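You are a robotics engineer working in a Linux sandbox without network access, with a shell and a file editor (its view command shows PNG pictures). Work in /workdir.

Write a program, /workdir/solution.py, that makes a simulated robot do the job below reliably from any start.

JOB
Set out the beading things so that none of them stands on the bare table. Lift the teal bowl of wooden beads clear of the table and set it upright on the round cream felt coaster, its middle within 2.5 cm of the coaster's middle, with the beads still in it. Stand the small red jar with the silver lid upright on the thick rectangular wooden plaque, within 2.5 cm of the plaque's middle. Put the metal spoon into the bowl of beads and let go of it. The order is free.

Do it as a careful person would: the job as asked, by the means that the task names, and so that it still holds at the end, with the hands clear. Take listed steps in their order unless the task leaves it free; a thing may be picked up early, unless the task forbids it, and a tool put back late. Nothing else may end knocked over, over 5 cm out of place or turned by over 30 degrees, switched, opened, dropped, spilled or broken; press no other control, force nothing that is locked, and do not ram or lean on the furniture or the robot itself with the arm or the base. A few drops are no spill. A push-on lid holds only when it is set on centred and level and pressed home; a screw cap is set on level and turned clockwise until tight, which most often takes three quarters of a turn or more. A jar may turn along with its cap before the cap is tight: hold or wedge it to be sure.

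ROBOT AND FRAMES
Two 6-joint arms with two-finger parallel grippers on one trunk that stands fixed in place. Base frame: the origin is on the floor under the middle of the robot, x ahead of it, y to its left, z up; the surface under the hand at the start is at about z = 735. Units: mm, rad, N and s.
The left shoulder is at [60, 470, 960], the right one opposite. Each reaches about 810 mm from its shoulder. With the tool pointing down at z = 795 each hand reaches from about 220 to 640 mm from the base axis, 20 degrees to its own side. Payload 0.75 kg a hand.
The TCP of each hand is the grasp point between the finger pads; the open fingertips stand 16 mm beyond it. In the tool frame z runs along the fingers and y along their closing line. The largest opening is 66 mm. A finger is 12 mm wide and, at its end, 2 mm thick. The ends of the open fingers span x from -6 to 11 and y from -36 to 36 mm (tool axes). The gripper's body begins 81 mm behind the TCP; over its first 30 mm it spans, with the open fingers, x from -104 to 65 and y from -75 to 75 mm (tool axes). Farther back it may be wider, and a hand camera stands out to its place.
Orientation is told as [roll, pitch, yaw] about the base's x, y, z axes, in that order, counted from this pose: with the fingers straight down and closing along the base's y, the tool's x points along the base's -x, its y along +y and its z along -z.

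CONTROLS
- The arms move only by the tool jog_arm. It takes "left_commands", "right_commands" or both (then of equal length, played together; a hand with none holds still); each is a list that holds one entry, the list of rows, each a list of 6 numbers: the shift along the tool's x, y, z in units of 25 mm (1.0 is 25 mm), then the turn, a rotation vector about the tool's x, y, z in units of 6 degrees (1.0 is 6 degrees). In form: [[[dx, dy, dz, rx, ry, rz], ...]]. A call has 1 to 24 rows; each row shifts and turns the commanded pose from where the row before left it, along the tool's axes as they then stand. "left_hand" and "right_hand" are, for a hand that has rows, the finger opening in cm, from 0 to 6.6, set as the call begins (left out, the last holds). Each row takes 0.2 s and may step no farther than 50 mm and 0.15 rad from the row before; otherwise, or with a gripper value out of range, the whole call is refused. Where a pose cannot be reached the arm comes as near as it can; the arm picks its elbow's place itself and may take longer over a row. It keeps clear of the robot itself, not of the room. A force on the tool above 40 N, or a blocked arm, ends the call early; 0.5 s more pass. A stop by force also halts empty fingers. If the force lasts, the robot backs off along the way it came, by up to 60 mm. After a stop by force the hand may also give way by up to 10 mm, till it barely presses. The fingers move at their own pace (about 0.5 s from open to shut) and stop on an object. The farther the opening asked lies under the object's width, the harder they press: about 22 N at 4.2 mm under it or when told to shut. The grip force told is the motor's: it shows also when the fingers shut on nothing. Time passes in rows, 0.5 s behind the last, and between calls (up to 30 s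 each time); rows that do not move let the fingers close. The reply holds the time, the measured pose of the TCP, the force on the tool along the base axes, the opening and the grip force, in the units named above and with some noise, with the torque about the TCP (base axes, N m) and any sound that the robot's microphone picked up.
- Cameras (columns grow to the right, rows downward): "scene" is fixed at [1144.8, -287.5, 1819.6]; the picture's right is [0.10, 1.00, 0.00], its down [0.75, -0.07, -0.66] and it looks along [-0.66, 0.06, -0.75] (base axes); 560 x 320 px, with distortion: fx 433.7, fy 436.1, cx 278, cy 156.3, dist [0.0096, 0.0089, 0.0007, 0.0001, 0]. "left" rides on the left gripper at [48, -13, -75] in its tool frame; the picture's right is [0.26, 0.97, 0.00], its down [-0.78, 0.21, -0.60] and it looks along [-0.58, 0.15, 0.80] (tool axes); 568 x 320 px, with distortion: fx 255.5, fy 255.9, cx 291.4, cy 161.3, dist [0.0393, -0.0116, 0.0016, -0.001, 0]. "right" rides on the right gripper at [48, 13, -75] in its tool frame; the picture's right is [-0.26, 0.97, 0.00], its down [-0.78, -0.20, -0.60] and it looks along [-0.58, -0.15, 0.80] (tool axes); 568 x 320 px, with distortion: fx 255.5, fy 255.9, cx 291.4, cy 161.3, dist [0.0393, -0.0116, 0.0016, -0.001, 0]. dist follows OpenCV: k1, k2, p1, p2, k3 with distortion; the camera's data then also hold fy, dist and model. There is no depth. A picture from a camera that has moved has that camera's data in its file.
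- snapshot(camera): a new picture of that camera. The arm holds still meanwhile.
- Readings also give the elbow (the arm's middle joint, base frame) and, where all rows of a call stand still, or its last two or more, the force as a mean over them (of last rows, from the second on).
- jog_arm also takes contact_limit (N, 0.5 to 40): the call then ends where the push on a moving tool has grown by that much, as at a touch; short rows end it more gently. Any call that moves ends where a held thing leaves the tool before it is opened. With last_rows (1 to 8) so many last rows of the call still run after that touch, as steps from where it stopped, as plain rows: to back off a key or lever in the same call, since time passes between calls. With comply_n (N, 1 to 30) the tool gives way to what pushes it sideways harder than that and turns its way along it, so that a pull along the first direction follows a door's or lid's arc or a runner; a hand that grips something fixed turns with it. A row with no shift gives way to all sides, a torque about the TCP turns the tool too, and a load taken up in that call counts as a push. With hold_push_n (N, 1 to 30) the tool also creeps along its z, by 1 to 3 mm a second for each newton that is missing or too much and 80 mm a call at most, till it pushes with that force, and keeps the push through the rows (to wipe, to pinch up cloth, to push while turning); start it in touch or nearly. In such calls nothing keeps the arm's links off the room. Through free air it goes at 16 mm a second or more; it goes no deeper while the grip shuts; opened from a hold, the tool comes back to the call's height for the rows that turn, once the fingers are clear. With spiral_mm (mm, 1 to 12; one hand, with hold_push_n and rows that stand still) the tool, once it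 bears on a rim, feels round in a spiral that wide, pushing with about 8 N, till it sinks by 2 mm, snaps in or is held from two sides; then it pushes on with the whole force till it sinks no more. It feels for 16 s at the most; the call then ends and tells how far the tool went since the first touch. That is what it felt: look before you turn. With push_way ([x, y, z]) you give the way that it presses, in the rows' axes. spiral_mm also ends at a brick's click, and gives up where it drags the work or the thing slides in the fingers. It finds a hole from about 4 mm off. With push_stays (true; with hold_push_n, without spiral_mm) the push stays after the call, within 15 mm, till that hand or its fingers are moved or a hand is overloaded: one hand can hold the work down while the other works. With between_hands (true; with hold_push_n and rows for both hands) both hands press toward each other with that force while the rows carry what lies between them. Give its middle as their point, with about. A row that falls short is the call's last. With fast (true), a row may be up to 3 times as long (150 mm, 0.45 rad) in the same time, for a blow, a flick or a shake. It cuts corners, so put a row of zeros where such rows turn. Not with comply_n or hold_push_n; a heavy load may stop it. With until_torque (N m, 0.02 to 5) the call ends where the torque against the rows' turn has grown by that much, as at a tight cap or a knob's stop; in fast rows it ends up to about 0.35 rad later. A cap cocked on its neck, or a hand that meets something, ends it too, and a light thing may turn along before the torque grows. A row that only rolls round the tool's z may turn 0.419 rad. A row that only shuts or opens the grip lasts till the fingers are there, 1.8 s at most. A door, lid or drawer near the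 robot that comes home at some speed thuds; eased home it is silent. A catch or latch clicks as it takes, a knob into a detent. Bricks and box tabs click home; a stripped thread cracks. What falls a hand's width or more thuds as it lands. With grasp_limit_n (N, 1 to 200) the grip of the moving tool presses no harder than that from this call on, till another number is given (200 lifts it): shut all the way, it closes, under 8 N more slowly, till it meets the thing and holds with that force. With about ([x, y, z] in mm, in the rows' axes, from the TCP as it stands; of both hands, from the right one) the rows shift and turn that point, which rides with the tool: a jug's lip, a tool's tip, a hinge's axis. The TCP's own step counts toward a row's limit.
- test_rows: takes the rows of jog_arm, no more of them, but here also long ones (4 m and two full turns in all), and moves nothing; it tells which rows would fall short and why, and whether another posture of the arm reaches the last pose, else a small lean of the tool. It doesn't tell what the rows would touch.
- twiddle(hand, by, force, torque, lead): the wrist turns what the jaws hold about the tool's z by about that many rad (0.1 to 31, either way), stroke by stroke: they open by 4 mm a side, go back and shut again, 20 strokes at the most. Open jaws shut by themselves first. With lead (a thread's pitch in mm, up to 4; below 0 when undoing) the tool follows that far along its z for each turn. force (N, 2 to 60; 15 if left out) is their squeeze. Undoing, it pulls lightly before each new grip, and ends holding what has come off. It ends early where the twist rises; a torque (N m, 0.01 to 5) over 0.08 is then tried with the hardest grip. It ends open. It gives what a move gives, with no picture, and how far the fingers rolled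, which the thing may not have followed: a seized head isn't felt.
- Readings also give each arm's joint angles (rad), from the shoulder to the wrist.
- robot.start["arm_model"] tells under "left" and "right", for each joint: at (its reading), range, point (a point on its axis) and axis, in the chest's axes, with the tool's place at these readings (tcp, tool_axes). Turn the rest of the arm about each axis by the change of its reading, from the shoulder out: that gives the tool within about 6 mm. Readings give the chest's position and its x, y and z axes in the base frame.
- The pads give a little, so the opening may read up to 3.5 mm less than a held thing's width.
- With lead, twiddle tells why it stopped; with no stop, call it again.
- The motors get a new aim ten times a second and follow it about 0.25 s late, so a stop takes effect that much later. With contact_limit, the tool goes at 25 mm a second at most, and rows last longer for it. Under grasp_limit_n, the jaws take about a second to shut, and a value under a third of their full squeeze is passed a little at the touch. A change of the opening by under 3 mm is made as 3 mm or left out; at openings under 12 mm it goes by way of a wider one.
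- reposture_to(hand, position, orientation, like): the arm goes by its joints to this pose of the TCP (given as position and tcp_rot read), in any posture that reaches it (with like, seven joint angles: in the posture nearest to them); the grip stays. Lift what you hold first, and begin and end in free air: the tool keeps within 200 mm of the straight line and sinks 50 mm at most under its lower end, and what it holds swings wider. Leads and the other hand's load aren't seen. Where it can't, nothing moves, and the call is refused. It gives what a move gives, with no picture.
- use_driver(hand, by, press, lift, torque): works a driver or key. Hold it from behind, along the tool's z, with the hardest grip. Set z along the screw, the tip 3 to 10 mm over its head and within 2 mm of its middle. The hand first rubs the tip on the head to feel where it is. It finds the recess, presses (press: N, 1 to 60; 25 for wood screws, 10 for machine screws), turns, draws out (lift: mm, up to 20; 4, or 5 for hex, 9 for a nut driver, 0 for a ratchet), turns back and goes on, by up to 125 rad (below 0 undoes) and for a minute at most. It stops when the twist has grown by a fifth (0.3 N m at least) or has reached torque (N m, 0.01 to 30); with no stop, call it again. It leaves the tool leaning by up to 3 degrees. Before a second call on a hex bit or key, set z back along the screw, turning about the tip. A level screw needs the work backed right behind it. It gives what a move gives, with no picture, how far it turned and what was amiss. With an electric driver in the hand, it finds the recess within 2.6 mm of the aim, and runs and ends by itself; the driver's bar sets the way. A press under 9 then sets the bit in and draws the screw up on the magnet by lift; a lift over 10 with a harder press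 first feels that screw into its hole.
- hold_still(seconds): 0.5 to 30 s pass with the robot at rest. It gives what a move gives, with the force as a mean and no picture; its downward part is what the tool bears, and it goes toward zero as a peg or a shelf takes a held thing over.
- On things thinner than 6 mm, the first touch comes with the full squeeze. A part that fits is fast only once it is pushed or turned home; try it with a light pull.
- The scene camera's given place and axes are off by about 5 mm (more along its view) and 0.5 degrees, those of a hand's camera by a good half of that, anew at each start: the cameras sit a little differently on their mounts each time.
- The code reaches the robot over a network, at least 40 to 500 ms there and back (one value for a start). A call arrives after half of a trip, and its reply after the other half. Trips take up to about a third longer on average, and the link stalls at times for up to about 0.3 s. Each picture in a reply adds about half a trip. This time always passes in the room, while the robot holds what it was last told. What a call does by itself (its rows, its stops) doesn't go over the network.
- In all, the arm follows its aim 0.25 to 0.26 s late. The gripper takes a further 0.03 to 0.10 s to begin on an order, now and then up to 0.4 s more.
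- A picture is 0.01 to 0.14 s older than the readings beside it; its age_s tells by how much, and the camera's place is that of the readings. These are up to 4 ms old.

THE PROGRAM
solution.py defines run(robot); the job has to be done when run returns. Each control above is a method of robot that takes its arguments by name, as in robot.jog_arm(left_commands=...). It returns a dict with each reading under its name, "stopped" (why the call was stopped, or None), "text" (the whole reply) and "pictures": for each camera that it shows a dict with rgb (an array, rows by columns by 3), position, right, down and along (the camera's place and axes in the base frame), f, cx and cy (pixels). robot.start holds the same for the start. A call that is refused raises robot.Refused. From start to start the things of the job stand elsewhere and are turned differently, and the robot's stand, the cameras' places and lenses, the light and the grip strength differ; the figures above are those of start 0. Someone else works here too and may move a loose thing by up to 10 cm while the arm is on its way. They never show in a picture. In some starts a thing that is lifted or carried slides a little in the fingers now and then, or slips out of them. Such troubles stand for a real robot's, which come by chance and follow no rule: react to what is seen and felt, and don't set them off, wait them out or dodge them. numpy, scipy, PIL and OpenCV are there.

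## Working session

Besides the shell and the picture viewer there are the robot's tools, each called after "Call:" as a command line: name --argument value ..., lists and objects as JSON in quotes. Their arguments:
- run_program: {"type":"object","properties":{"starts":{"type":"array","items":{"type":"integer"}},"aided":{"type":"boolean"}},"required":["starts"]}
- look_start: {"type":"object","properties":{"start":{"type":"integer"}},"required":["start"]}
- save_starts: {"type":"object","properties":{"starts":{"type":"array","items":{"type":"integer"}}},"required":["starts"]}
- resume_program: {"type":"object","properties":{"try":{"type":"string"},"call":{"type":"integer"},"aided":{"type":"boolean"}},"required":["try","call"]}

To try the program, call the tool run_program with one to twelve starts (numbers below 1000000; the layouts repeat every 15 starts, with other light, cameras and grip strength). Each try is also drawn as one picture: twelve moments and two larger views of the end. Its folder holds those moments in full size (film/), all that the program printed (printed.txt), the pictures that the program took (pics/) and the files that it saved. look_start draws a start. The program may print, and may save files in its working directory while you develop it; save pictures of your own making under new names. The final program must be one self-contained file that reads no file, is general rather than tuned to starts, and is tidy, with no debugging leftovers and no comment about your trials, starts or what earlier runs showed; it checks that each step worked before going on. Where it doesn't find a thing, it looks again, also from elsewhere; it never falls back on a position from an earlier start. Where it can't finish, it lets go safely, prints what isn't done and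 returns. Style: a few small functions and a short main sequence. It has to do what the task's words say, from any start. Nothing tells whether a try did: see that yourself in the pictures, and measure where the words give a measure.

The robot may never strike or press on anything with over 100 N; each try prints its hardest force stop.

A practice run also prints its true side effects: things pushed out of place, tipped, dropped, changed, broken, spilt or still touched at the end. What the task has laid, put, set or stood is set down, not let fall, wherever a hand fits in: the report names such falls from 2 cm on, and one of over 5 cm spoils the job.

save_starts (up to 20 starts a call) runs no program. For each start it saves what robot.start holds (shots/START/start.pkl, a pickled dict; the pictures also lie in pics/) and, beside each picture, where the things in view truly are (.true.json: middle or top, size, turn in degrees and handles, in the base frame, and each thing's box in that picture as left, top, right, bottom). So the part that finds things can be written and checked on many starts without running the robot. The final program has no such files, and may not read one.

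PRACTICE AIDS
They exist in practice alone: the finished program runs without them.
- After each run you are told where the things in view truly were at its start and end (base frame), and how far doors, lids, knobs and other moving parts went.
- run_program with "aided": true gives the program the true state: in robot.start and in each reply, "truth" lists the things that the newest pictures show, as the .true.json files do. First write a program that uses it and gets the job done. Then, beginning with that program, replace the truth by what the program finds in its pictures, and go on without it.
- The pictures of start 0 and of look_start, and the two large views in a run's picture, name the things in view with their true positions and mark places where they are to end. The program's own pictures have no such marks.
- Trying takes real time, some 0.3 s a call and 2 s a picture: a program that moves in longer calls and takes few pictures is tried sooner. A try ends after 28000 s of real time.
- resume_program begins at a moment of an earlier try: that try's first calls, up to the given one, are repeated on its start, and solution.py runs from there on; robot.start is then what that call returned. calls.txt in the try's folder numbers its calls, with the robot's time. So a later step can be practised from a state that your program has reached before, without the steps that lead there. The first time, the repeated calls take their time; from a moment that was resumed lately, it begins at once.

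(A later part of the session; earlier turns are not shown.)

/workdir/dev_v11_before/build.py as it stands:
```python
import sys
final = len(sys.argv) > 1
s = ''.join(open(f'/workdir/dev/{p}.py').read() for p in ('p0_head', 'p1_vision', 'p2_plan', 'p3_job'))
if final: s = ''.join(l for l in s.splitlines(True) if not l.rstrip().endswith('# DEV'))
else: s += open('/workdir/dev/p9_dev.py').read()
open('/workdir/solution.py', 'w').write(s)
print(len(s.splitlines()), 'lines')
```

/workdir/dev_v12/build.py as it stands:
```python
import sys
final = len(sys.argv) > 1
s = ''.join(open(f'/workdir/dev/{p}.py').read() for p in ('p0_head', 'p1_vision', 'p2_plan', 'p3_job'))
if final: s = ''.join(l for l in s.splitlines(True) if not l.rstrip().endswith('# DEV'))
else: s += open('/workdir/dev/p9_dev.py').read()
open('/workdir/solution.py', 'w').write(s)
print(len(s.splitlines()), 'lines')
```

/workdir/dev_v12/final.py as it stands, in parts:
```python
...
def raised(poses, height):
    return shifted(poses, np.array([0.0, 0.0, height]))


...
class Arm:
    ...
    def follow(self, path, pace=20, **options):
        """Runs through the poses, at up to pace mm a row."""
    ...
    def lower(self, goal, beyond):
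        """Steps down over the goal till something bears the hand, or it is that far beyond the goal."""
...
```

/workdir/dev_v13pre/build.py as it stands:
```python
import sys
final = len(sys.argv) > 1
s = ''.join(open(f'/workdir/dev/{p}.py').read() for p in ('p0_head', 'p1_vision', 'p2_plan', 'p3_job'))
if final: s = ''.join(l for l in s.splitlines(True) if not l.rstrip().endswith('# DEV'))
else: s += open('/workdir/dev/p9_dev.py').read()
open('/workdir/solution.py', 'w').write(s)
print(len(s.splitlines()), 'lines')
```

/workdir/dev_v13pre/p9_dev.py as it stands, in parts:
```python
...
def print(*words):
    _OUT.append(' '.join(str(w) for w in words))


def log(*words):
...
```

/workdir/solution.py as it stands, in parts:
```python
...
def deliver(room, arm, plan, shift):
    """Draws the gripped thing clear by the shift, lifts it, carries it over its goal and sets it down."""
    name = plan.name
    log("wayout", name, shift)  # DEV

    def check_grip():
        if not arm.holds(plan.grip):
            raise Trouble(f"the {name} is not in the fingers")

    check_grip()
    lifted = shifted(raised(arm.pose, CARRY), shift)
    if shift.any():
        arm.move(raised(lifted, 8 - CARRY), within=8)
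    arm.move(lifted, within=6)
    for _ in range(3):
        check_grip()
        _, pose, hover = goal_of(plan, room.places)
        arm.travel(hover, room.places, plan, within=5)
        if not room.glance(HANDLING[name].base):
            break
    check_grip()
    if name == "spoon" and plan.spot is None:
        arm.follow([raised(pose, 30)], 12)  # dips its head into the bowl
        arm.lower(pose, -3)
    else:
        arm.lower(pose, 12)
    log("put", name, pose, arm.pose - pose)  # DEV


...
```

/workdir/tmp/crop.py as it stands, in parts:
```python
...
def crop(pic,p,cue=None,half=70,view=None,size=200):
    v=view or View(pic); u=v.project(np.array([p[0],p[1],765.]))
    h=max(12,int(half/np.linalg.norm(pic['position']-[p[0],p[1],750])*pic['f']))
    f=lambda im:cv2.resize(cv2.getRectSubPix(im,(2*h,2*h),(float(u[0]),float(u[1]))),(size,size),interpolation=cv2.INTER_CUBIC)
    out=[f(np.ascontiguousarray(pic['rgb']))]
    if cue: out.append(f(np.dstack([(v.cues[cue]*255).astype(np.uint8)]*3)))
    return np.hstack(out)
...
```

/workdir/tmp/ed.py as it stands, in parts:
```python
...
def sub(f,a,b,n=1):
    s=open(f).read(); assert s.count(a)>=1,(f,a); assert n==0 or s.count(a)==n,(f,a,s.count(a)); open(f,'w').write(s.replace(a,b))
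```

```bash
cd /workdir && for s in 181 185 117 167 174 176 171 173; do echo == $s; python - <<EOF
L=open('runs/051_start$s/log.txt').read().split('\n')
i=max(k for k,l in enumerate(L) if l.startswith('put spoon'))
j=max(k for k in range(i) if L[k].startswith('search bowl'))
for l in L[j-3:j-1]+L[j+1:j+4]+[L[i]]: print(l[:150])
EOF
done
```

```text
== 181
  #202 r t270.9 n1 [354.9, -239.7, 850.2] [  8 -27 101] F [8.8, 4.5, -2.4] w 6.5 32.7 HELD spoon [-25.  -4.  19.] tilt 11 
  #203 r t271.8 n1 [354.7, -241.4, 849.6] [  8 -27 101] F [-3.1, -2.1, 0.9] w 6.5 32.9 HELD spoon [-26.  -3.  19.] tilt 11 
  #205 r t274.4 n6 [351.8, -231.4, 849.3] [  7  -1 101] F [-10.6, -8.7, 0.3] w 6.5 33.5 HELD spoon [-26.   1.  22.] tilt 24 
  #206 r t275.3 n1 [351.3, -232.0, 847.5] [  7   0 101] F [-7.3, -6.8, 4.1] w 6.5 33.5 HELD spoon [-26.   1.  22.] tilt 25 
  #207 r t276.2 n1 [352.2, -231.5, 845.1] [  7  -1 101] F [-6.0, -4.4, 4.0] w 6.5 33.2 HELD spoon [-27.   1.  22.] tilt 25 
put spoon [ 352.31 -231.21  819.15    0.13   -0.01    1.77] [-0.41 -0.19  2.95  0.    0.    0.  ] 
== 185
  #282 r t352.2 n24 [337.6, -354.8, 852.3] [ 1 -1 15] F [11.5, 5.7, -4.1] w 5.3 28.2 HELD spoon [-7.  1.  9.] tilt 9 
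  #283 r t353.1 n1 [336.1, -359.2, 850.1] [ 1 -1 15] F [8.4, 3.8, 0.5] w 5.3 27.8 HELD spoon [-7.  1.  9.] tilt 9 
  #285 r t355.1 n4 [341.7, -358.4, 845.5] [ 0 25 15] F [-11.3, -3.4, 0.7] w 5.5 28.3 HELD spoon [-7. -4. 10.] tilt 21 
  #286 r t356.0 n1 [342.3, -358.0, 843.0] [ 0 26 15] F [-12.3, -4.1, 1.9] w 5.5 28.1 HELD spoon [-8. -5. 11.] tilt 22 
  #287 r t356.9 n1 [342.7, -357.8, 841.2] [ 0 26 15] F [-9.5, -3.4, 3.0] w 5.5 27.8 HELD spoon [-8. -5. 11.] tilt 22 
put spoon [ 343.77 -357.04  813.27    0.      0.45    0.26] [ 0.33  0.54  2.63  0.   -0.   -0.  ] 
== 117
  #260 r t357.1 n16 [335.2, -261.4, 851.5] [ -7 -28 -27] F [9.1, 10.1, -7.1] w 1.5 32.9 HELD spoon [-30.  11.  21.] tilt 86 
  #261 r t358.0 n1 [329.1, -268.3, 847.3] [ -8 -27 -27] F [7.7, 8.3, -5.3] w 1.5 32.4 HELD spoon [-31.  11.  20.] tilt 85 
  #263 r t360.5 n6 [332.6, -275.2, 851.2] [ -7   0 -26] F [-9.4, -6.1, -3.6] w 1.5 32.6 HELD spoon [-34.   7.  24.] tilt 89 
  #264 r t361.4 n1 [334.3, -274.0, 851.6] [ -7   0 -26] F [-10.5, -7.6, 2.7] w 1.5 33.1 HELD spoon [-33.   7.  24.] tilt 90 
  #265 r t362.3 n1 [335.1, -273.7, 848.2] [ -7   0 -26] F [-11.3, -6.0, 3.4] w 1.5 32.8 HELD spoon [-33.   8.  24.] tilt 89 
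put spoon [ 336.98 -273.25  819.15   -0.13   -0.01   -0.46] [-0.88  0.45  2.85 -0.    0.    0.  ] 
== 167
  #201 r t229.2 n16 [280.9, -193.9, 852.3] [-16 -19 -10] F [6.8, 11.6, -5.9] w 6.5 33.2 HELD spoon [-24.  -1.  25.] tilt 6 
  #202 r t229.9 n1 [276.7, -195.0, 850.4] [-16 -18 -10] F [4.8, 8.5, -2.9] w 6.5 32.8 HELD spoon [-24.  -1.  25.] tilt 6 
  #204 r t232.2 n6 [283.4, -198.7, 852.5] [-14   8 -10] F [-9.1, -10.1, -0.8] w 6.5 32.9 HELD spoon [-25.   1.  25.] tilt 28 
  #205 r t232.9 n1 [284.1, -199.3, 849.6] [-14   9 -10] F [-7.6, -7.8, 1.9] w 6.5 33.0 HELD spoon [-25.   2.  24.] tilt 29 
  #206 r t233.7 n1 [284.5, -199.3, 846.4] [-14   9 -10] F [-8.9, -8.3, 2.2] w 6.5 33.2 HELD spoon [-26.   1.  24.] tilt 29 
put spoon [ 285.4  -198.7   818.59   -0.25    0.16   -0.14] [-0.3  -0.2   1.01  0.    0.   -0.  ] 
== 174
  #374 r t472.3 n1 [390.0, -152.5, 851.9] [ -9   9 103] F [6.2, 7.8, 1.6] w 5.6 33.0 HELD spoon [-4.  3. 11.] tilt 5 
  #375 r t473.2 n1 [389.6, -152.8, 851.4] [ -8   8 104] F [-1.0, 0.7, 3.0] w 5.6 33.3 HELD spoon [-4.  4. 11.] tilt 4 
  #377 r t475.6 n6 [385.7, -148.8, 835.0] [ -8  35 104] F [-10.5, -17.4, 1.9] w 5.6 33.2 HELD spoon [-5.  8. 18.] tilt 29 
  #378 r t476.4 n1 [386.4, -147.5, 833.1] [ -8  35 103] F [-5.2, -9.0, 3.9] w 5.6 33.1 HELD spoon [-4.  8. 18.] tilt 29 
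  #379 r t477.3 n1 [387.1, -146.8, 830.4] [ -8  35 103] F [-6.0, -10.5, 2.8] w 5.6 32.8 HELD spoon [-4.  9. 17.] tilt 29 
put spoon [ 386.89 -145.7   807.48   -0.13    0.61    1.89] [ 0.41  0.4   2.12 -0.    0.    0.  ] 
== 176
  #270 r t332.1 n16 [361.3, -175.8, 851.8] [-12 -35 142] F [13.7, 8.6, -7.3] w 7.3 20.8 HELD spoon [-25.   2.  39.] tilt 9 
  #271 r t332.9 n1 [355.9, -179.8, 847.1] [-10 -36 141] F [13.0, 5.1, -4.1] w 7.3 20.9 HELD spoon [-25.   1.  38.] tilt 8 
  #273 r t334.9 n4 [348.3, -173.5, 846.3] [ -7 -10 140] F [13.6, 10.5, -3.5] w 7.1 21.3 HELD spoon [-28.  -4.  34.] tilt 29 
  #274 r t335.7 n1 [349.6, -172.6, 846.5] [ -7  -9 140] F [7.9, 6.0, -2.1] w 7.1 21.3 HELD spoon [-28.  -3.  34.] tilt 29 
  #275 r t336.6 n1 [349.5, -171.2, 845.7] [ -8 -10 140] F [7.2, 7.6, -0.7] w 7.1 21.0 HELD spoon [-28.  -3.  34.] tilt 29 
put spoon [ 349.6  -172.24  818.92   -0.13   -0.17    2.42] [ 0.6   0.44  1.88 -0.    0.    0.  ] 
== 171
  #211 l t301.7 n16 [296.3, -116.2, 868.3] [  27   10 -146] F [-7.6, 26.2, -0.3] w 1.6 33.1 HELD spoon [ 28. -10.  14.] tilt 67 
  #212 l t302.9 n2 [290.3, -119.9, 845.0] [  24    8 -147] F [-8.2, 27.0, -0.6] w 1.6 33.0 HELD spoon [ 27. -10.  13.] tilt 69 
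  #214 l t305.5 n5 [295.7, -112.6, 816.8] [  20  -17 -146] F [12.7, -26.6, -7.0] w 1.6 33.1 HELD spoon [27. -7.  9.] tilt 79 
  #215 l t306.5 n1 [297.7, -113.8, 815.2] [  21  -17 -146] F [13.7, -26.8, -5.9] w 1.6 32.9 HELD spoon [27. -6.  9.] tilt 78 
lower [3.8 2.2] [] nan 2 
put spoon [ 298.62 -114.12  812.96    0.37   -0.33   -2.43] [-0.92  0.32  2.24 -0.02  0.01 -0.01] 
== 173
  #490 r t625.9 n14 [294.6, -164.7, 853.3] [-8 -2 60] F [8.4, 11.5, -3.3] w 6.0 19.7 HELD spoon [-19.   0.   8.] tilt 177 
  #491 r t627.0 n1 [291.9, -167.4, 851.3] [-8 -1 60] F [5.2, 7.1, -2.0] w 6.0 19.9 HELD spoon [-19.   1.   9.] tilt 174 
  #493 r t629.1 n5 [294.7, -162.7, 851.0] [-8 25 60] F [-8.0, -13.2, 0.7] w 6.0 20.3 HELD spoon [-18.  -2.   8.] tilt 152 
  #494 r t630.1 n1 [294.8, -162.3, 849.0] [-8 26 60] F [-7.6, -12.3, 1.6] w 6.0 19.9 HELD spoon [-19.  -2.   8.] tilt 151 
  #495 r t631.0 n1 [294.7, -161.2, 846.1] [-8 26 60] F [-7.6, -14.4, 1.5] w 6.0 19.8 HELD spoon [-18.  -1.   8.] tilt 151 
put spoon [ 295.88 -160.85  817.52   -0.13    0.46    1.11] [-0.08 -0.85  2.78 -0.    0.   -0.  ] 
```

```bash
cd /workdir/tmp && python - <<'EOF'
from ed import *
sub(J, '''        arm.follow([raised(pose, 30)], 12)  # dips its head into the bowl
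        arm.lower(pose, -3)
''', '''        arm.follow([raised(pose, 40)], 12)  # dips its head toward the beads
        arm.lower(pose, 0)
''')
EOF
cd .. && python dev/build.py final && awk 'length>120' solution.py; grep -n "DEV\|log(" solution.py; python -m pyflakes solution.py 2>/dev/null; python -c "import solution"; md5sum solution.py; mkdir -p dev_v13 && cp dev/*.py dev_v13/ && cp solution.py dev_v13/final.py
```

```text
961 lines
131:        logs = np.log(blur(picture["rgb"].astype(np.float32), 0.7) + 8)
6178633dfd8277a91d0ed5bd90baaa9b  solution.py
```

Call:
run_program --starts '[189,190,191,192,193,194,195,196]'

```text
start 189: the program ran to its end; ended at 493 s after 355 calls; force stops 0; side effects: none; picture: runs/052_start189/film.png
truly, at the start (base frame, mm): wood bead bowl middle [311.0, 171.0, 763.0], turned -10.0 degrees; wool coaster middle [373.0, -140.0, 741.0], turned 91.0 degrees; bead jar middle [483.0, -305.0, 768.0], turned -7.0 degrees; wooden plaque middle [607.0, -204.0, 743.0], turned 74.0 degrees; bead spoon middle [566.0, 113.0, 742.0], turned -138.0 degrees; black caddy cup middle [587.0, 347.0, 827.0], turned -90.0 degrees; felt pen middle [585.0, 432.0, 860.0], turned -90.0 degrees; black caddy cup middle [693.0, 318.0, 827.0], turned -90.0 degrees
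truly, at the end (base frame, mm): wood bead bowl middle [374.0, -150.0, 775.0], turned -121.0 degrees; wool coaster middle [373.0, -140.0, 741.0], turned 91.0 degrees; bead jar middle [606.0, -216.0, 784.0], turned 83.0 degrees; wooden plaque middle [607.0, -204.0, 743.0], turned 74.0 degrees; bead spoon middle [380.0, -172.0, 791.0], turned 107.0 degrees; felt pen middle [585.0, 432.0, 860.0], turned -90.0 degrees; felt pen middle [595.0, 484.0, 860.0], turned -91.0 degrees; felt pen middle [637.0, 422.0, 860.0], turned -91.0 degrees; black caddy cup middle [587.0, 347.0, 827.0], turned -90.0 degrees; felt pen middle [646.0, 474.0, 860.0], turned -90.0 degrees; black caddy cup middle [616.0, 453.0, 827.0], turned -90.0 degrees; felt pen middle [691.0, 403.0, 860.0], turned -90.0 degrees; turning tool caddy basket middle [654.0, 385.0, 804.0], turned to -0.0 degrees (shut 0.0, open 360.0); felt pen middle [701.0, 455.0, 860.0], turned -91.0 degrees
truly, parts that move: turning tool caddy basket turns from 0 (shut) to 360 (open) degrees: -0 at the start, -0 to -0 on the way, -0 at the end

start 190: the program ran to its end; ended at 528 s after 403 calls; force stops 0; side effects: none; picture: runs/052_start190/film.png
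truly, at the start (base frame, mm): wood bead bowl middle [345.0, 28.0, 763.0], turned -177.0 degrees; wool coaster middle [267.0, -241.0, 741.0], turned 57.0 degrees; bead jar middle [421.0, -234.0, 768.0], turned 51.0 degrees; wooden plaque middle [600.0, -158.0, 743.0], turned -15.0 degrees; bead spoon middle [497.0, 92.0, 742.0], turned 103.0 degrees; black caddy cup middle [537.0, 297.0, 827.0], turned -90.0 degrees; felt pen middle [535.0, 382.0, 860.0], turned -90.0 degrees; black caddy cup middle [643.0, 268.0, 827.0], turned -90.0 degrees; felt pen middle [587.0, 373.0, 860.0], turned -90.0 degrees; turning tool caddy basket middle [604.0, 336.0, 804.0], turned to -0.0 degrees (shut 0.0, open 360.0); felt pen middle [641.0, 353.0, 860.0], turned -90.0 degrees; felt pen middle [544.0, 434.0, 860.0], turned -90.0 degrees; black caddy cup middle [565.0, 403.0, 827.0], turned -90.0 degrees; felt pen middle [596.0, 424.0, 860.0], turned -90.0 degrees; felt pen middle [693.0, 344.0, 860.0], turned -90.0 degrees
truly, at the end (base frame, mm): wood bead bowl middle [266.0, -242.0, 775.0], turned -129.0 degrees; wool coaster middle [267.0, -241.0, 741.0], turned 57.0 degrees; bead jar middle [601.0, -164.0, 784.0], turned -21.0 degrees; wooden plaque middle [600.0, -158.0, 743.0], turned -15.0 degrees; bead spoon middle [244.0, -258.0, 792.0], turned 36.0 degrees; felt pen middle [535.0, 382.0, 860.0], turned -90.0 degrees; felt pen middle [544.0, 434.0, 860.0], turned -90.0 degrees; felt pen middle [587.0, 373.0, 860.0], turned -90.0 degrees; felt pen middle [596.0, 424.0, 860.0], turned -90.0 degrees; black caddy cup middle [565.0, 403.0, 827.0], turned -90.0 degrees; black caddy cup middle [537.0, 297.0, 827.0], turned -90.0 degrees; felt pen middle [651.0, 405.0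, 860.0], turned -90.0 degrees; felt pen middle [641.0, 353.0, 860.0], turned -90.0 degrees; turning tool caddy basket middle [604.0, 336.0, 804.0], turned to -0.0 degrees (shut 0.0, open 360.0); chipboard picture postcard middle [580.0, -560.0, 736.0], turned -90.0 degrees; black caddy cup middle [672.0, 374.0, 827.0], turned -90.0 degrees
truly, parts that move: turning tool caddy basket turns from 0 (shut) to 360 (open) degrees: -0 at the start, -0 to -0 on the way, -0 at the end
Trying again: the jar is not where it should be

start 191: the program ran to its end; ended at 428 s after 300 calls; force stops 0; side effects: none; picture: runs/052_start191/film.png
truly, at the start (base frame, mm): wood bead bowl middle [387.0, 144.0, 763.0], turned 129.0 degrees; wool coaster middle [315.0, -127.0, 741.0], turned -170.0 degrees; bead jar middle [423.0, -335.0, 768.0], turned 83.0 degrees; wooden plaque middle [572.0, -224.0, 743.0], turned -157.0 degrees; bead spoon middle [584.0, 91.0, 742.0], turned 77.0 degrees; black caddy cup middle [587.0, 297.0, 827.0], turned -90.0 degrees; felt pen middle [585.0, 382.0, 860.0], turned -90.0 degrees; felt pen middle [637.0, 373.0, 860.0], turned -90.0 degrees; black caddy cup middle [693.0, 268.0, 827.0], turned -90.0 degrees; turning tool caddy basket middle [654.0, 336.0, 804.0], turned to -0.0 degrees (shut 0.0, open 360.0); felt pen middle [594.0, 434.0, 860.0], turned -90.0 degrees; black caddy cup middle [615.0, 403.0, 827.0], turned -90.0 degrees; felt pen middle [691.0, 353.0, 860.0], turned -90.0 degrees
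truly, at the end (base frame, mm): wood bead bowl middle [327.0, -124.0, 775.0], turned -15.0 degrees; wool coaster middle [315.0, -127.0, 741.0], turned -170.0 degrees; bead jar middle [567.0, -225.0, 784.0], turned 22.0 degrees; wooden plaque middle [572.0, -224.0, 743.0], turned -157.0 degrees; bead spoon middle [310.0, -136.0, 790.0], turned 30.0 degrees; felt pen middle [585.0, 382.0, 860.0], turned -90.0 degrees; felt pen middle [594.0, 434.0, 860.0], turned -90.0 degrees; felt pen middle [637.0, 373.0, 860.0], turned -90.0 degrees; black caddy cup middle [615.0, 403.0, 827.0], turned -90.0 degrees; black caddy cup middle [587.0, 297.0, 827.0], turned -90.0 degrees; turning tool caddy basket middle [654.0, 336.0, 804.0], turned to -0.0 degrees (shut 0.0, open 360.0)
truly, parts that move: turning tool caddy basket turns from 0 (shut) to 360 (open) degrees: -0 at the start, -0 to -0 on the way, -0 at the end
Trying again: the jar is not where it should be
Trying again: the spoon is not in the fingers

start 192: the program ran to its end; ended at 283 s after 237 calls; force stops 0; side effects: none; picture: runs/052_start192/film.png
truly, at the start (base frame, mm): wood bead bowl middle [349.0, 54.0, 763.0], turned -38.0 degrees; wool coaster middle [390.0, -291.0, 741.0], turned 22.0 degrees; bead jar middle [307.0, -438.0, 768.0], turned 88.0 degrees; wooden plaque middle [597.0, -267.0, 743.0], turned 27.0 degrees; bead spoon middle [526.0, -5.0, 742.0], turned 83.0 degrees; black caddy cup middle [537.0, 197.0, 827.0], turned -90.0 degrees; felt pen middle [535.0, 282.0, 860.0], turned -90.0 degrees; black caddy cup middle [643.0, 168.0, 827.0], turned -90.0 degrees; felt pen middle [587.0, 273.0, 860.0], turned -90.0 degrees; turning tool caddy basket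 middle [604.0, 236.0, 804.0], turned to -0.0 degrees (shut 0.0, open 360.0); felt pen middle [641.0, 253.0, 860.0], turned -90.0 degrees; felt pen middle [544.0, 334.0, 860.0], turned -90.0 degrees; black caddy cup middle [565.0, 303.0, 827.0], turned -90.0 degrees; felt pen middle [596.0, 324.0, 860.0], turned -90.0 degrees; paint bottle middle [750.0, -55.0, 784.0], turned -140.0 degrees; black caddy cup middle [672.0, 274.0, 827.0], turned -90.0 degrees
truly, at the end (base frame, mm): wood bead bowl middle [388.0, -296.0, 775.0], turned -19.0 degrees; wool coaster middle [390.0, -291.0, 741.0], turned 22.0 degrees; bead jar middle [598.0, -262.0, 784.0], turned -26.0 degrees; wooden plaque middle [597.0, -267.0, 743.0], turned 27.0 degrees; bead spoon middle [344.0, -274.0, 797.0], turned -28.0 degrees; felt pen middle [544.0, 334.0, 860.0], turned -90.0 degrees; felt pen middle [535.0, 282.0, 860.0], turned -90.0 degrees; felt pen middle [596.0, 324.0, 860.0], turned -90.0 degrees; black caddy cup middle [565.0, 303.0, 827.0], turned -90.0 degrees; felt pen middle [587.0, 273.0, 860.0], turned -90.0 degrees; black caddy cup middle [537.0, 197.0, 827.0], turned -90.0 degrees; felt pen middle [641.0, 253.0, 860.0], turned -90.0 degrees; turning tool caddy basket middle [604.0, 236.0, 804.0], turned to -0.0 degrees (shut 0.0, open 360.0)
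truly, parts that move: turning tool caddy basket turns from 0 (shut) to 360 (open) degrees: -0 at the start, -0 to -0 on the way, -0 at the end

start 193: the program ran to its end; ended at 578 s after 489 calls; force stops 0; side effects: none; picture: runs/052_start193/film.png
truly, at the start (base frame, mm): wood bead bowl middle [270.0, 333.0, 763.0], turned 178.0 degrees; wool coaster middle [294.0, -43.0, 741.0], turned -136.0 degrees; bead jar middle [446.0, -135.0, 768.0], turned 64.0 degrees; wooden plaque middle [505.0, 13.0, 743.0], turned 100.0 degrees; bead spoon middle [522.0, 288.0, 742.0], turned -99.0 degrees; black caddy cup middle [537.0, 497.0, 827.0], turned -90.0 degrees; felt pen middle [535.0, 582.0, 860.0], turned -90.0 degrees; felt pen middle [587.0, 573.0, 860.0], turned -90.0 degrees; black caddy cup middle [643.0, 468.0, 827.0], turned -90.0 degrees; felt pen middle [544.0, 634.0, 860.0], turned -90.0 degrees; turning tool caddy basket middle [604.0, 536.0, 804.0], turned to -0.0 degrees (shut 0.0, open 360.0); black caddy cup middle [565.0, 603.0, 827.0], turned -90.0 degrees; felt pen middle [641.0, 553.0, 860.0], turned -90.0 degrees; felt pen middle [596.0, 624.0, 860.0], turned -90.0 degrees
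truly, at the end (base frame, mm): wood bead bowl middle [300.0, -46.0, 775.0], turned -88.0 degrees; bead jar middle [505.0, 12.0, 784.0], turned 85.0 degrees; wooden plaque middle [505.0, 14.0, 743.0], turned 101.0 degrees; bead spoon middle [323.0, -56.0, 792.0], turned 155.0 degrees; felt pen middle [535.0, 582.0, 860.0], turned -90.0 degrees; black caddy cup middle [537.0, 497.0, 827.0], turned -90.0 degrees; felt pen middle [544.0, 634.0, 860.0], turned -90.0 degrees; felt pen middle [587.0, 573.0, 860.0], turned -90.0 degrees; black caddy cup middle [565.0, 603.0, 827.0], turned -90.0 degrees; felt pen middle [596.0, 624.0, 860.0], turned -90.0 degrees; felt pen middle [641.0, 553.0, 860.0], turned -90.0 degrees; turning tool caddy basket middle [604.0, 536.0, 804.0], turned to -0.0 degrees (shut 0.0, open 360.0); black caddy cup middle [643.0, 468.0, 827.0], turned -90.0 degrees; chipboard postcard middle [520.0, -520.0, 736.0], turned -90.0 degrees; felt pen middle [651.0, 605.0, 860.0], turned -90.0 degrees; felt pen middle [693.0, 544.0, 860.0], turned -90.0 degrees
truly, parts that move: turning tool caddy basket turns from 0 (shut) to 360 (open) degrees: -0 at the start, -0 to -0 on the way, -0 at the end
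Trying again: stopped in row 3 (right hand): the held thing left the tool; the commanded pose is now the measured one
Trying again: stopped in row 8 (right hand): the held thing left the tool; the commanded pose is now the measured one
Trying again: the fallen jar is not where it should be

start 194: the program ran to its end; ended at 477 s after 324 calls; force stops 0; side effects: none; picture: runs/052_start194/film.png
truly, at the start (base frame, mm): wood bead bowl middle [264.0, 133.0, 763.0], turned -111.0 degrees; wool coaster middle [342.0, -192.0, 741.0], turned 86.0 degrees; bead jar middle [377.0, -299.0, 768.0], turned 57.0 degrees; wooden plaque middle [585.0, -165.0, 743.0], turned -115.0 degrees; bead spoon middle [593.0, -9.0, 742.0], turned 139.0 degrees; black caddy cup middle [537.0, 297.0, 827.0], turned -90.0 degrees; felt pen middle [535.0, 382.0, 860.0], turned -90.0 degrees; black caddy cup middle [643.0, 268.0, 827.0], turned -90.0 degrees; felt pen middle [587.0, 372.0, 860.0], turned -91.0 degrees; turning tool caddy basket middle [604.0, 335.0, 804.0], turned to -0.0 degrees (shut 0.0, open 360.0); felt pen middle [545.0, 434.0, 860.0], turned -91.0 degrees; black caddy cup middle [566.0, 403.0, 827.0], turned -90.0 degrees
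truly, at the end (base frame, mm): wood bead bowl middle [344.0, -204.0, 775.0], turned -74.0 degrees; wool coaster middle [342.0, -192.0, 741.0], turned 86.0 degrees; bead jar middle [589.0, -173.0, 784.0], turned 163.0 degrees; wooden plaque middle [584.0, -167.0, 743.0], turned -114.0 degrees; bead spoon middle [328.0, -223.0, 791.0], turned 68.0 degrees; felt pen middle [545.0, 434.0, 860.0], turned -91.0 degrees; felt pen middle [535.0, 382.0, 860.0], turned -90.0 degrees; felt pen middle [587.0, 372.0, 860.0], turned -91.0 degrees; black caddy cup middle [566.0, 403.0, 827.0], turned -90.0 degrees; black caddy cup middle [537.0, 297.0, 827.0], turned -90.0 degrees; turning tool caddy basket middle [604.0, 335.0, 804.0], turned to -0.0 degrees (shut 0.0, open 360.0); chipboard picture postcard middle [580.0, -560.0, 736.0], turned -90.0 degrees; felt pen middle [693.0, 344.0, 860.0], turned -91.0 degrees; black caddy cup middle [643.0, 268.0, 827.0], turned -90.0 degrees; turning tool caddy middle [604.0, 335.0, 743.0], turned -90.0 degrees
truly, parts that move: turning tool caddy basket turns from 0 (shut) to 360 (open) degrees: -0 at the start, -0 to -0 on the way, -0 at the end
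Trying again: the spoon is not where it should be

start 195: the program ran to its end; ended at 313 s after 237 calls; force stops 0; side effects: none; picture: runs/052_start195/film.png
truly, at the start (base frame, mm): wood bead bowl middle [299.0, -23.0, 763.0], turned 97.0 degrees; wool coaster middle [448.0, -294.0, 741.0], turned 2.0 degrees; bead jar middle [460.0, -418.0, 768.0], turned 44.0 degrees; wooden plaque middle [547.0, -147.0, 743.0], turned -171.0 degrees; bead spoon middle [424.0, -110.0, 742.0], turned -96.0 degrees; black caddy cup middle [537.0, 197.0, 827.0], turned -90.0 degrees; felt pen middle [535.0, 282.0, 860.0], turned -90.0 degrees; felt pen middle [587.0, 273.0, 860.0], turned -90.0 degrees; black caddy cup middle [643.0, 168.0, 827.0], turned -90.0 degrees; turning tool caddy basket middle [604.0, 236.0, 804.0], turned to -0.0 degrees (shut 0.0, open 360.0); felt pen middle [544.0, 334.0, 860.0], turned -90.0 degrees; black caddy cup middle [565.0, 303.0, 827.0], turned -90.0 degrees; felt pen middle [641.0, 253.0, 860.0], turned -90.0 degrees; felt pen middle [596.0, 324.0, 860.0], turned -90.0 degrees; felt pen middle [693.0, 244.0, 860.0], turned -90.0 degrees; felt pen middle [651.0, 305.0, 860.0], turned -90.0 degrees
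truly, at the end (base frame, mm): wood bead bowl middle [440.0, -300.0, 775.0], turned 135.0 degrees; wool coaster middle [448.0, -294.0, 741.0], turned 2.0 degrees; bead jar middle [545.0, -146.0, 784.0], turned -32.0 degrees; wooden plaque middle [547.0, -147.0, 743.0], turned -171.0 degrees; bead spoon middle [424.0, -309.0, 790.0], turned 31.0 degrees; felt pen middle [544.0, 334.0, 860.0], turned -90.0 degrees; felt pen middle [535.0, 282.0, 860.0], turned -90.0 degrees; felt pen middle [596.0, 324.0, 860.0], turned -90.0 degrees; black caddy cup middle [565.0, 303.0, 827.0], turned -90.0 degrees; felt pen middle [587.0, 273.0, 860.0], turned -90.0 degrees; felt pen middle [651.0, 305.0, 860.0], turned -90.0 degrees; black caddy cup middle [537.0, 197.0, 827.0], turned -90.0 degrees; felt pen middle [641.0, 253.0, 860.0], turned -90.0 degrees; turning tool caddy basket middle [604.0, 236.0, 804.0], turned to -0.0 degrees (shut 0.0, open 360.0)
truly, parts that move: turning tool caddy basket turns from 0 (shut) to 360 (open) degrees: -0 at the start, -0 to -0 on the way, -0 at the end

start 196: the program ran to its end; ended at 358 s after 256 calls; force stops 0; side effects: none; picture: runs/052_start196/film.png
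truly, at the start (base frame, mm): wood bead bowl middle [326.0, 11.0, 763.0], turned -151.0 degrees; wool coaster middle [325.0, -173.0, 741.0], turned 108.0 degrees; bead jar middle [328.0, -291.0, 768.0], turned 145.0 degrees; wooden plaque middle [523.0, -280.0, 743.0], turned 125.0 degrees; bead spoon middle [568.0, -46.0, 742.0], turned 5.0 degrees; black caddy cup middle [537.0, 197.0, 827.0], turned -90.0 degrees; felt pen middle [535.0, 282.0, 860.0], turned -90.0 degrees; black caddy cup middle [643.0, 168.0, 827.0], turned -90.0 degrees; turning tool caddy basket middle [604.0, 235.0, 804.0], turned to -0.0 degrees (shut 0.0, open 360.0); felt pen middle [544.0, 334.0, 860.0], turned -91.0 degrees; black caddy cup middle [566.0, 303.0, 827.0], turned -90.0 degrees; turning tool caddy middle [604.0, 235.0, 743.0], turned -90.0 degrees; felt pen middle [596.0, 324.0, 860.0], turned -90.0 degrees; black caddy cup middle [672.0, 274.0, 827.0], turned -90.0 degrees; paint bottle middle [750.0, -55.0, 784.0], turned -140.0 degrees
truly, at the end (base frame, mm): wood bead bowl middle [333.0, -183.0, 775.0], turned -46.0 degrees; wool coaster middle [325.0, -173.0, 741.0], turned 108.0 degrees; bead jar middle [522.0, -281.0, 784.0], turned -63.0 degrees; wooden plaque middle [523.0, -280.0, 743.0], turned 125.0 degrees; bead spoon middle [341.0, -213.0, 793.0], turned 109.0 degrees; felt pen middle [544.0, 334.0, 860.0], turned -91.0 degrees; felt pen middle [535.0, 282.0, 860.0], turned -90.0 degrees; felt pen middle [596.0, 324.0, 860.0], turned -90.0 degrees; black caddy cup middle [566.0, 303.0, 827.0], turned -90.0 degrees; black caddy cup middle [537.0, 197.0, 827.0], turned -90.0 degrees; turning tool caddy basket middle [604.0, 235.0, 804.0], turned to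 -0.0 degrees (shut 0.0, open 360.0)
truly, parts that move: turning tool caddy basket turns from 0 (shut) to 360 (open) degrees: -0 at the start, -0 to -0 on the way, -0 at the end
Trying again: the jar is not where it should be
```

View /workdir/runs/052_start192/film.png

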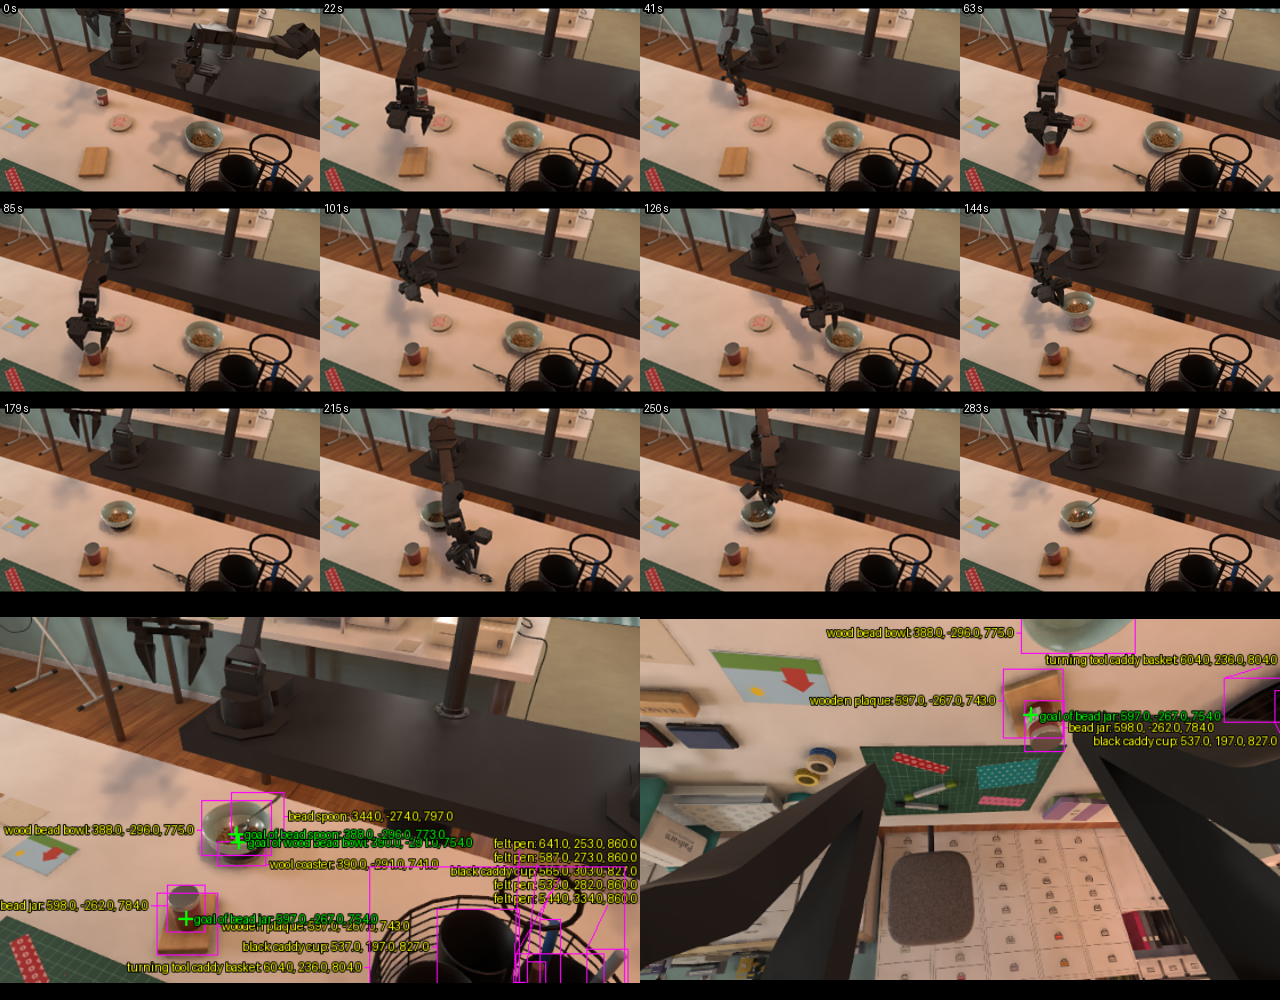

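View /workdir/runs/052_start193/film.png

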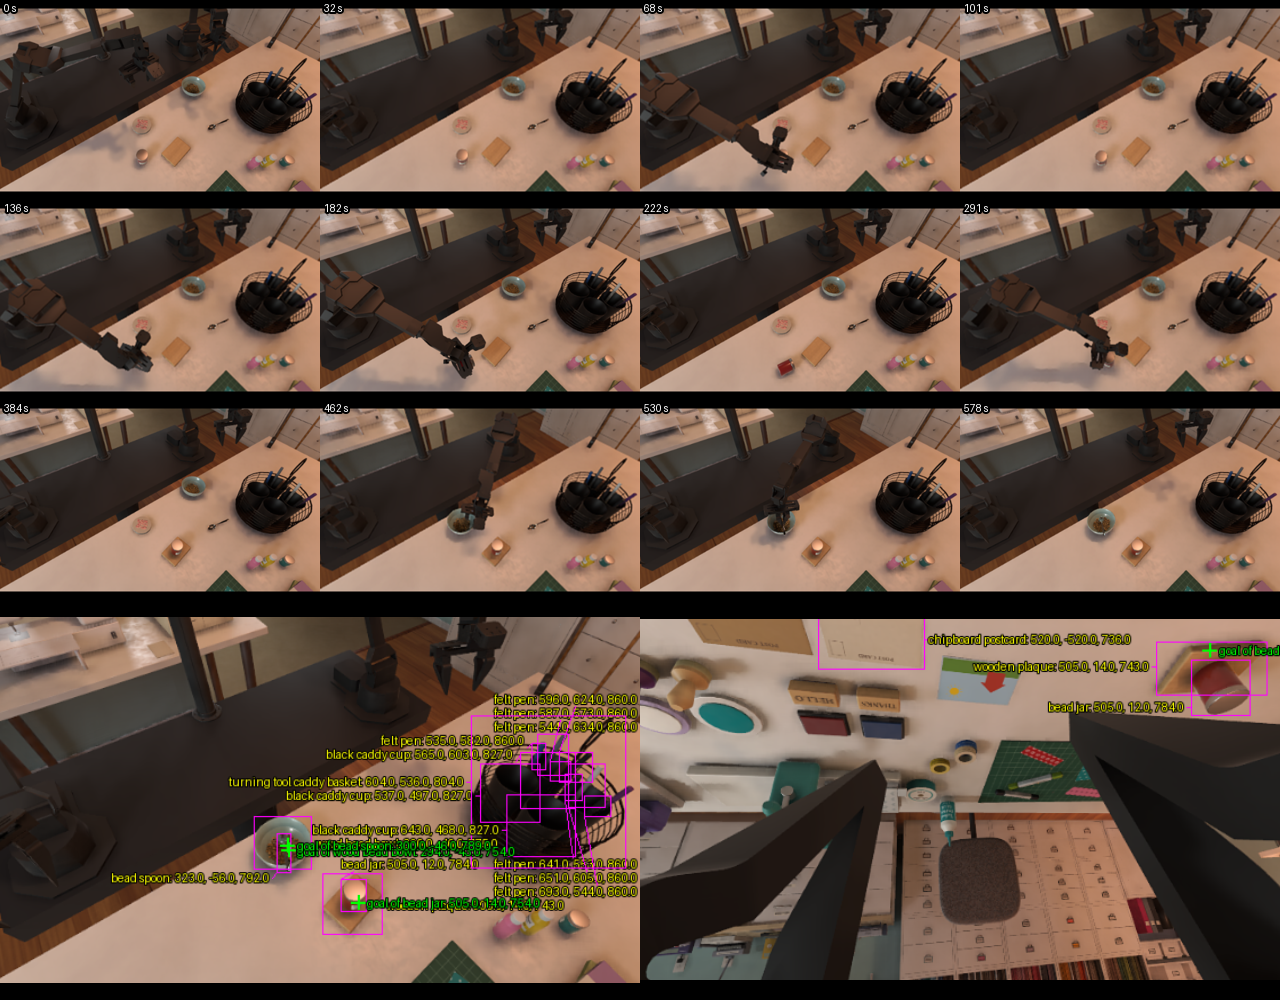

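```bash
cd /workdir; ls runs/052_start192 runs/052_start192/pics runs/052_start192/film; tail -45 runs/052_start192/calls.txt | cut -c1-200
```

```text
runs/052_start192:
calls.txt
film
film.png
pics
printed.txt
solution.py

runs/052_start192/film:
00_0s.png
01_22s.png
02_41s.png
03_63s.png
04_85s.png
05_101s.png
06_126s.png
07_144s.png
08_179s.png
09_215s.png
10_250s.png
11_283s.png

runs/052_start192/pics:
000_left.json
000_left.png
000_right.json
000_right.png
000_scene.json
000_scene.png
006_scene.json
006_scene.png
009_right.json
009_right.png
013_right.json
013_right.png
016_right.json
016_right.png
049_scene.json
049_scene.png
088_right.json
088_right.png
090_scene.json
090_scene.png
093_right.json
093_right.png
095_right.json
095_right.png
099_right.json
099_right.png
141_scene.json
141_scene.png
183_right.json
183_right.png
187_scene.json
187_scene.png
190_right.json
190_right.png
194_right.json
194_right.png
197_right.json
197_right.png
234_scene.json
234_scene.png
263_scene.json
263_scene.png
266_right.json
266_right.png
193 219.3 s jog_arm
194 220.1 s jog_arm
195 221.6 s jog_arm
196 222.4 s jog_arm
197 223.9 s jog_arm
198 225.5 s jog_arm
199 226.7 s jog_arm
200 230.6 s jog_arm
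201 234.5 s jog_arm
202 235.3 s jog_arm
203 236.1 s jog_arm
204 236.8 s jog_arm
205 236.9 s snapshot
206 239.0 s jog_arm
207 239.7 s jog_arm
208 240.6 s jog_arm
209 241.3 s jog_arm
210 242.1 s jog_arm
211 242.9 s jog_arm
212 243.6 s jog_arm
213 244.5 s jog_arm
214 245.2 s jog_arm
215 246.0 s jog_arm
216 246.8 s jog_arm
217 247.5 s jog_arm
218 248.3 s jog_arm
219 249.0 s jog_arm
220 249.8 s jog_arm
221 251.4 s jog_arm
222 252.1 s jog_arm
223 252.9 s jog_arm
224 253.6 s jog_arm
225 254.4 s jog_arm
226 255.2 s jog_arm
227 255.9 s jog_arm
228 256.7 s jog_arm
229 260.5 s jog_arm
230 264.3 s jog_arm
231 265.8 s jog_arm
232 265.9 s snapshot
233 271.5 s jog_arm
234 275.3 s jog_arm
235 275.4 s snapshot
236 279.3 s jog_arm
237 283.1 s jog_arm
```

```bash
cd /workdir/runs/052_start192 && python - <<'EOF'
from PIL import Image
names=['190_right','194_right','197_right','266_right']
W=Image.new('RGB',(1136,960))
for i,n in enumerate(names):
    W.paste(Image.open(f'pics/{n}.png').convert('RGB'),((i%2)*568,(i//2)*320))
for i,n in enumerate(['234_scene','263_scene']):
    im=Image.open(f'pics/{n}.png').convert('RGB').crop((140,110,282,190)).resize((568,320),Image.BICUBIC)
    W.paste(im,(i*568,640))
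W.save('/workdir/tmp/v192.png')
EOF
```

```text
(no output)
```

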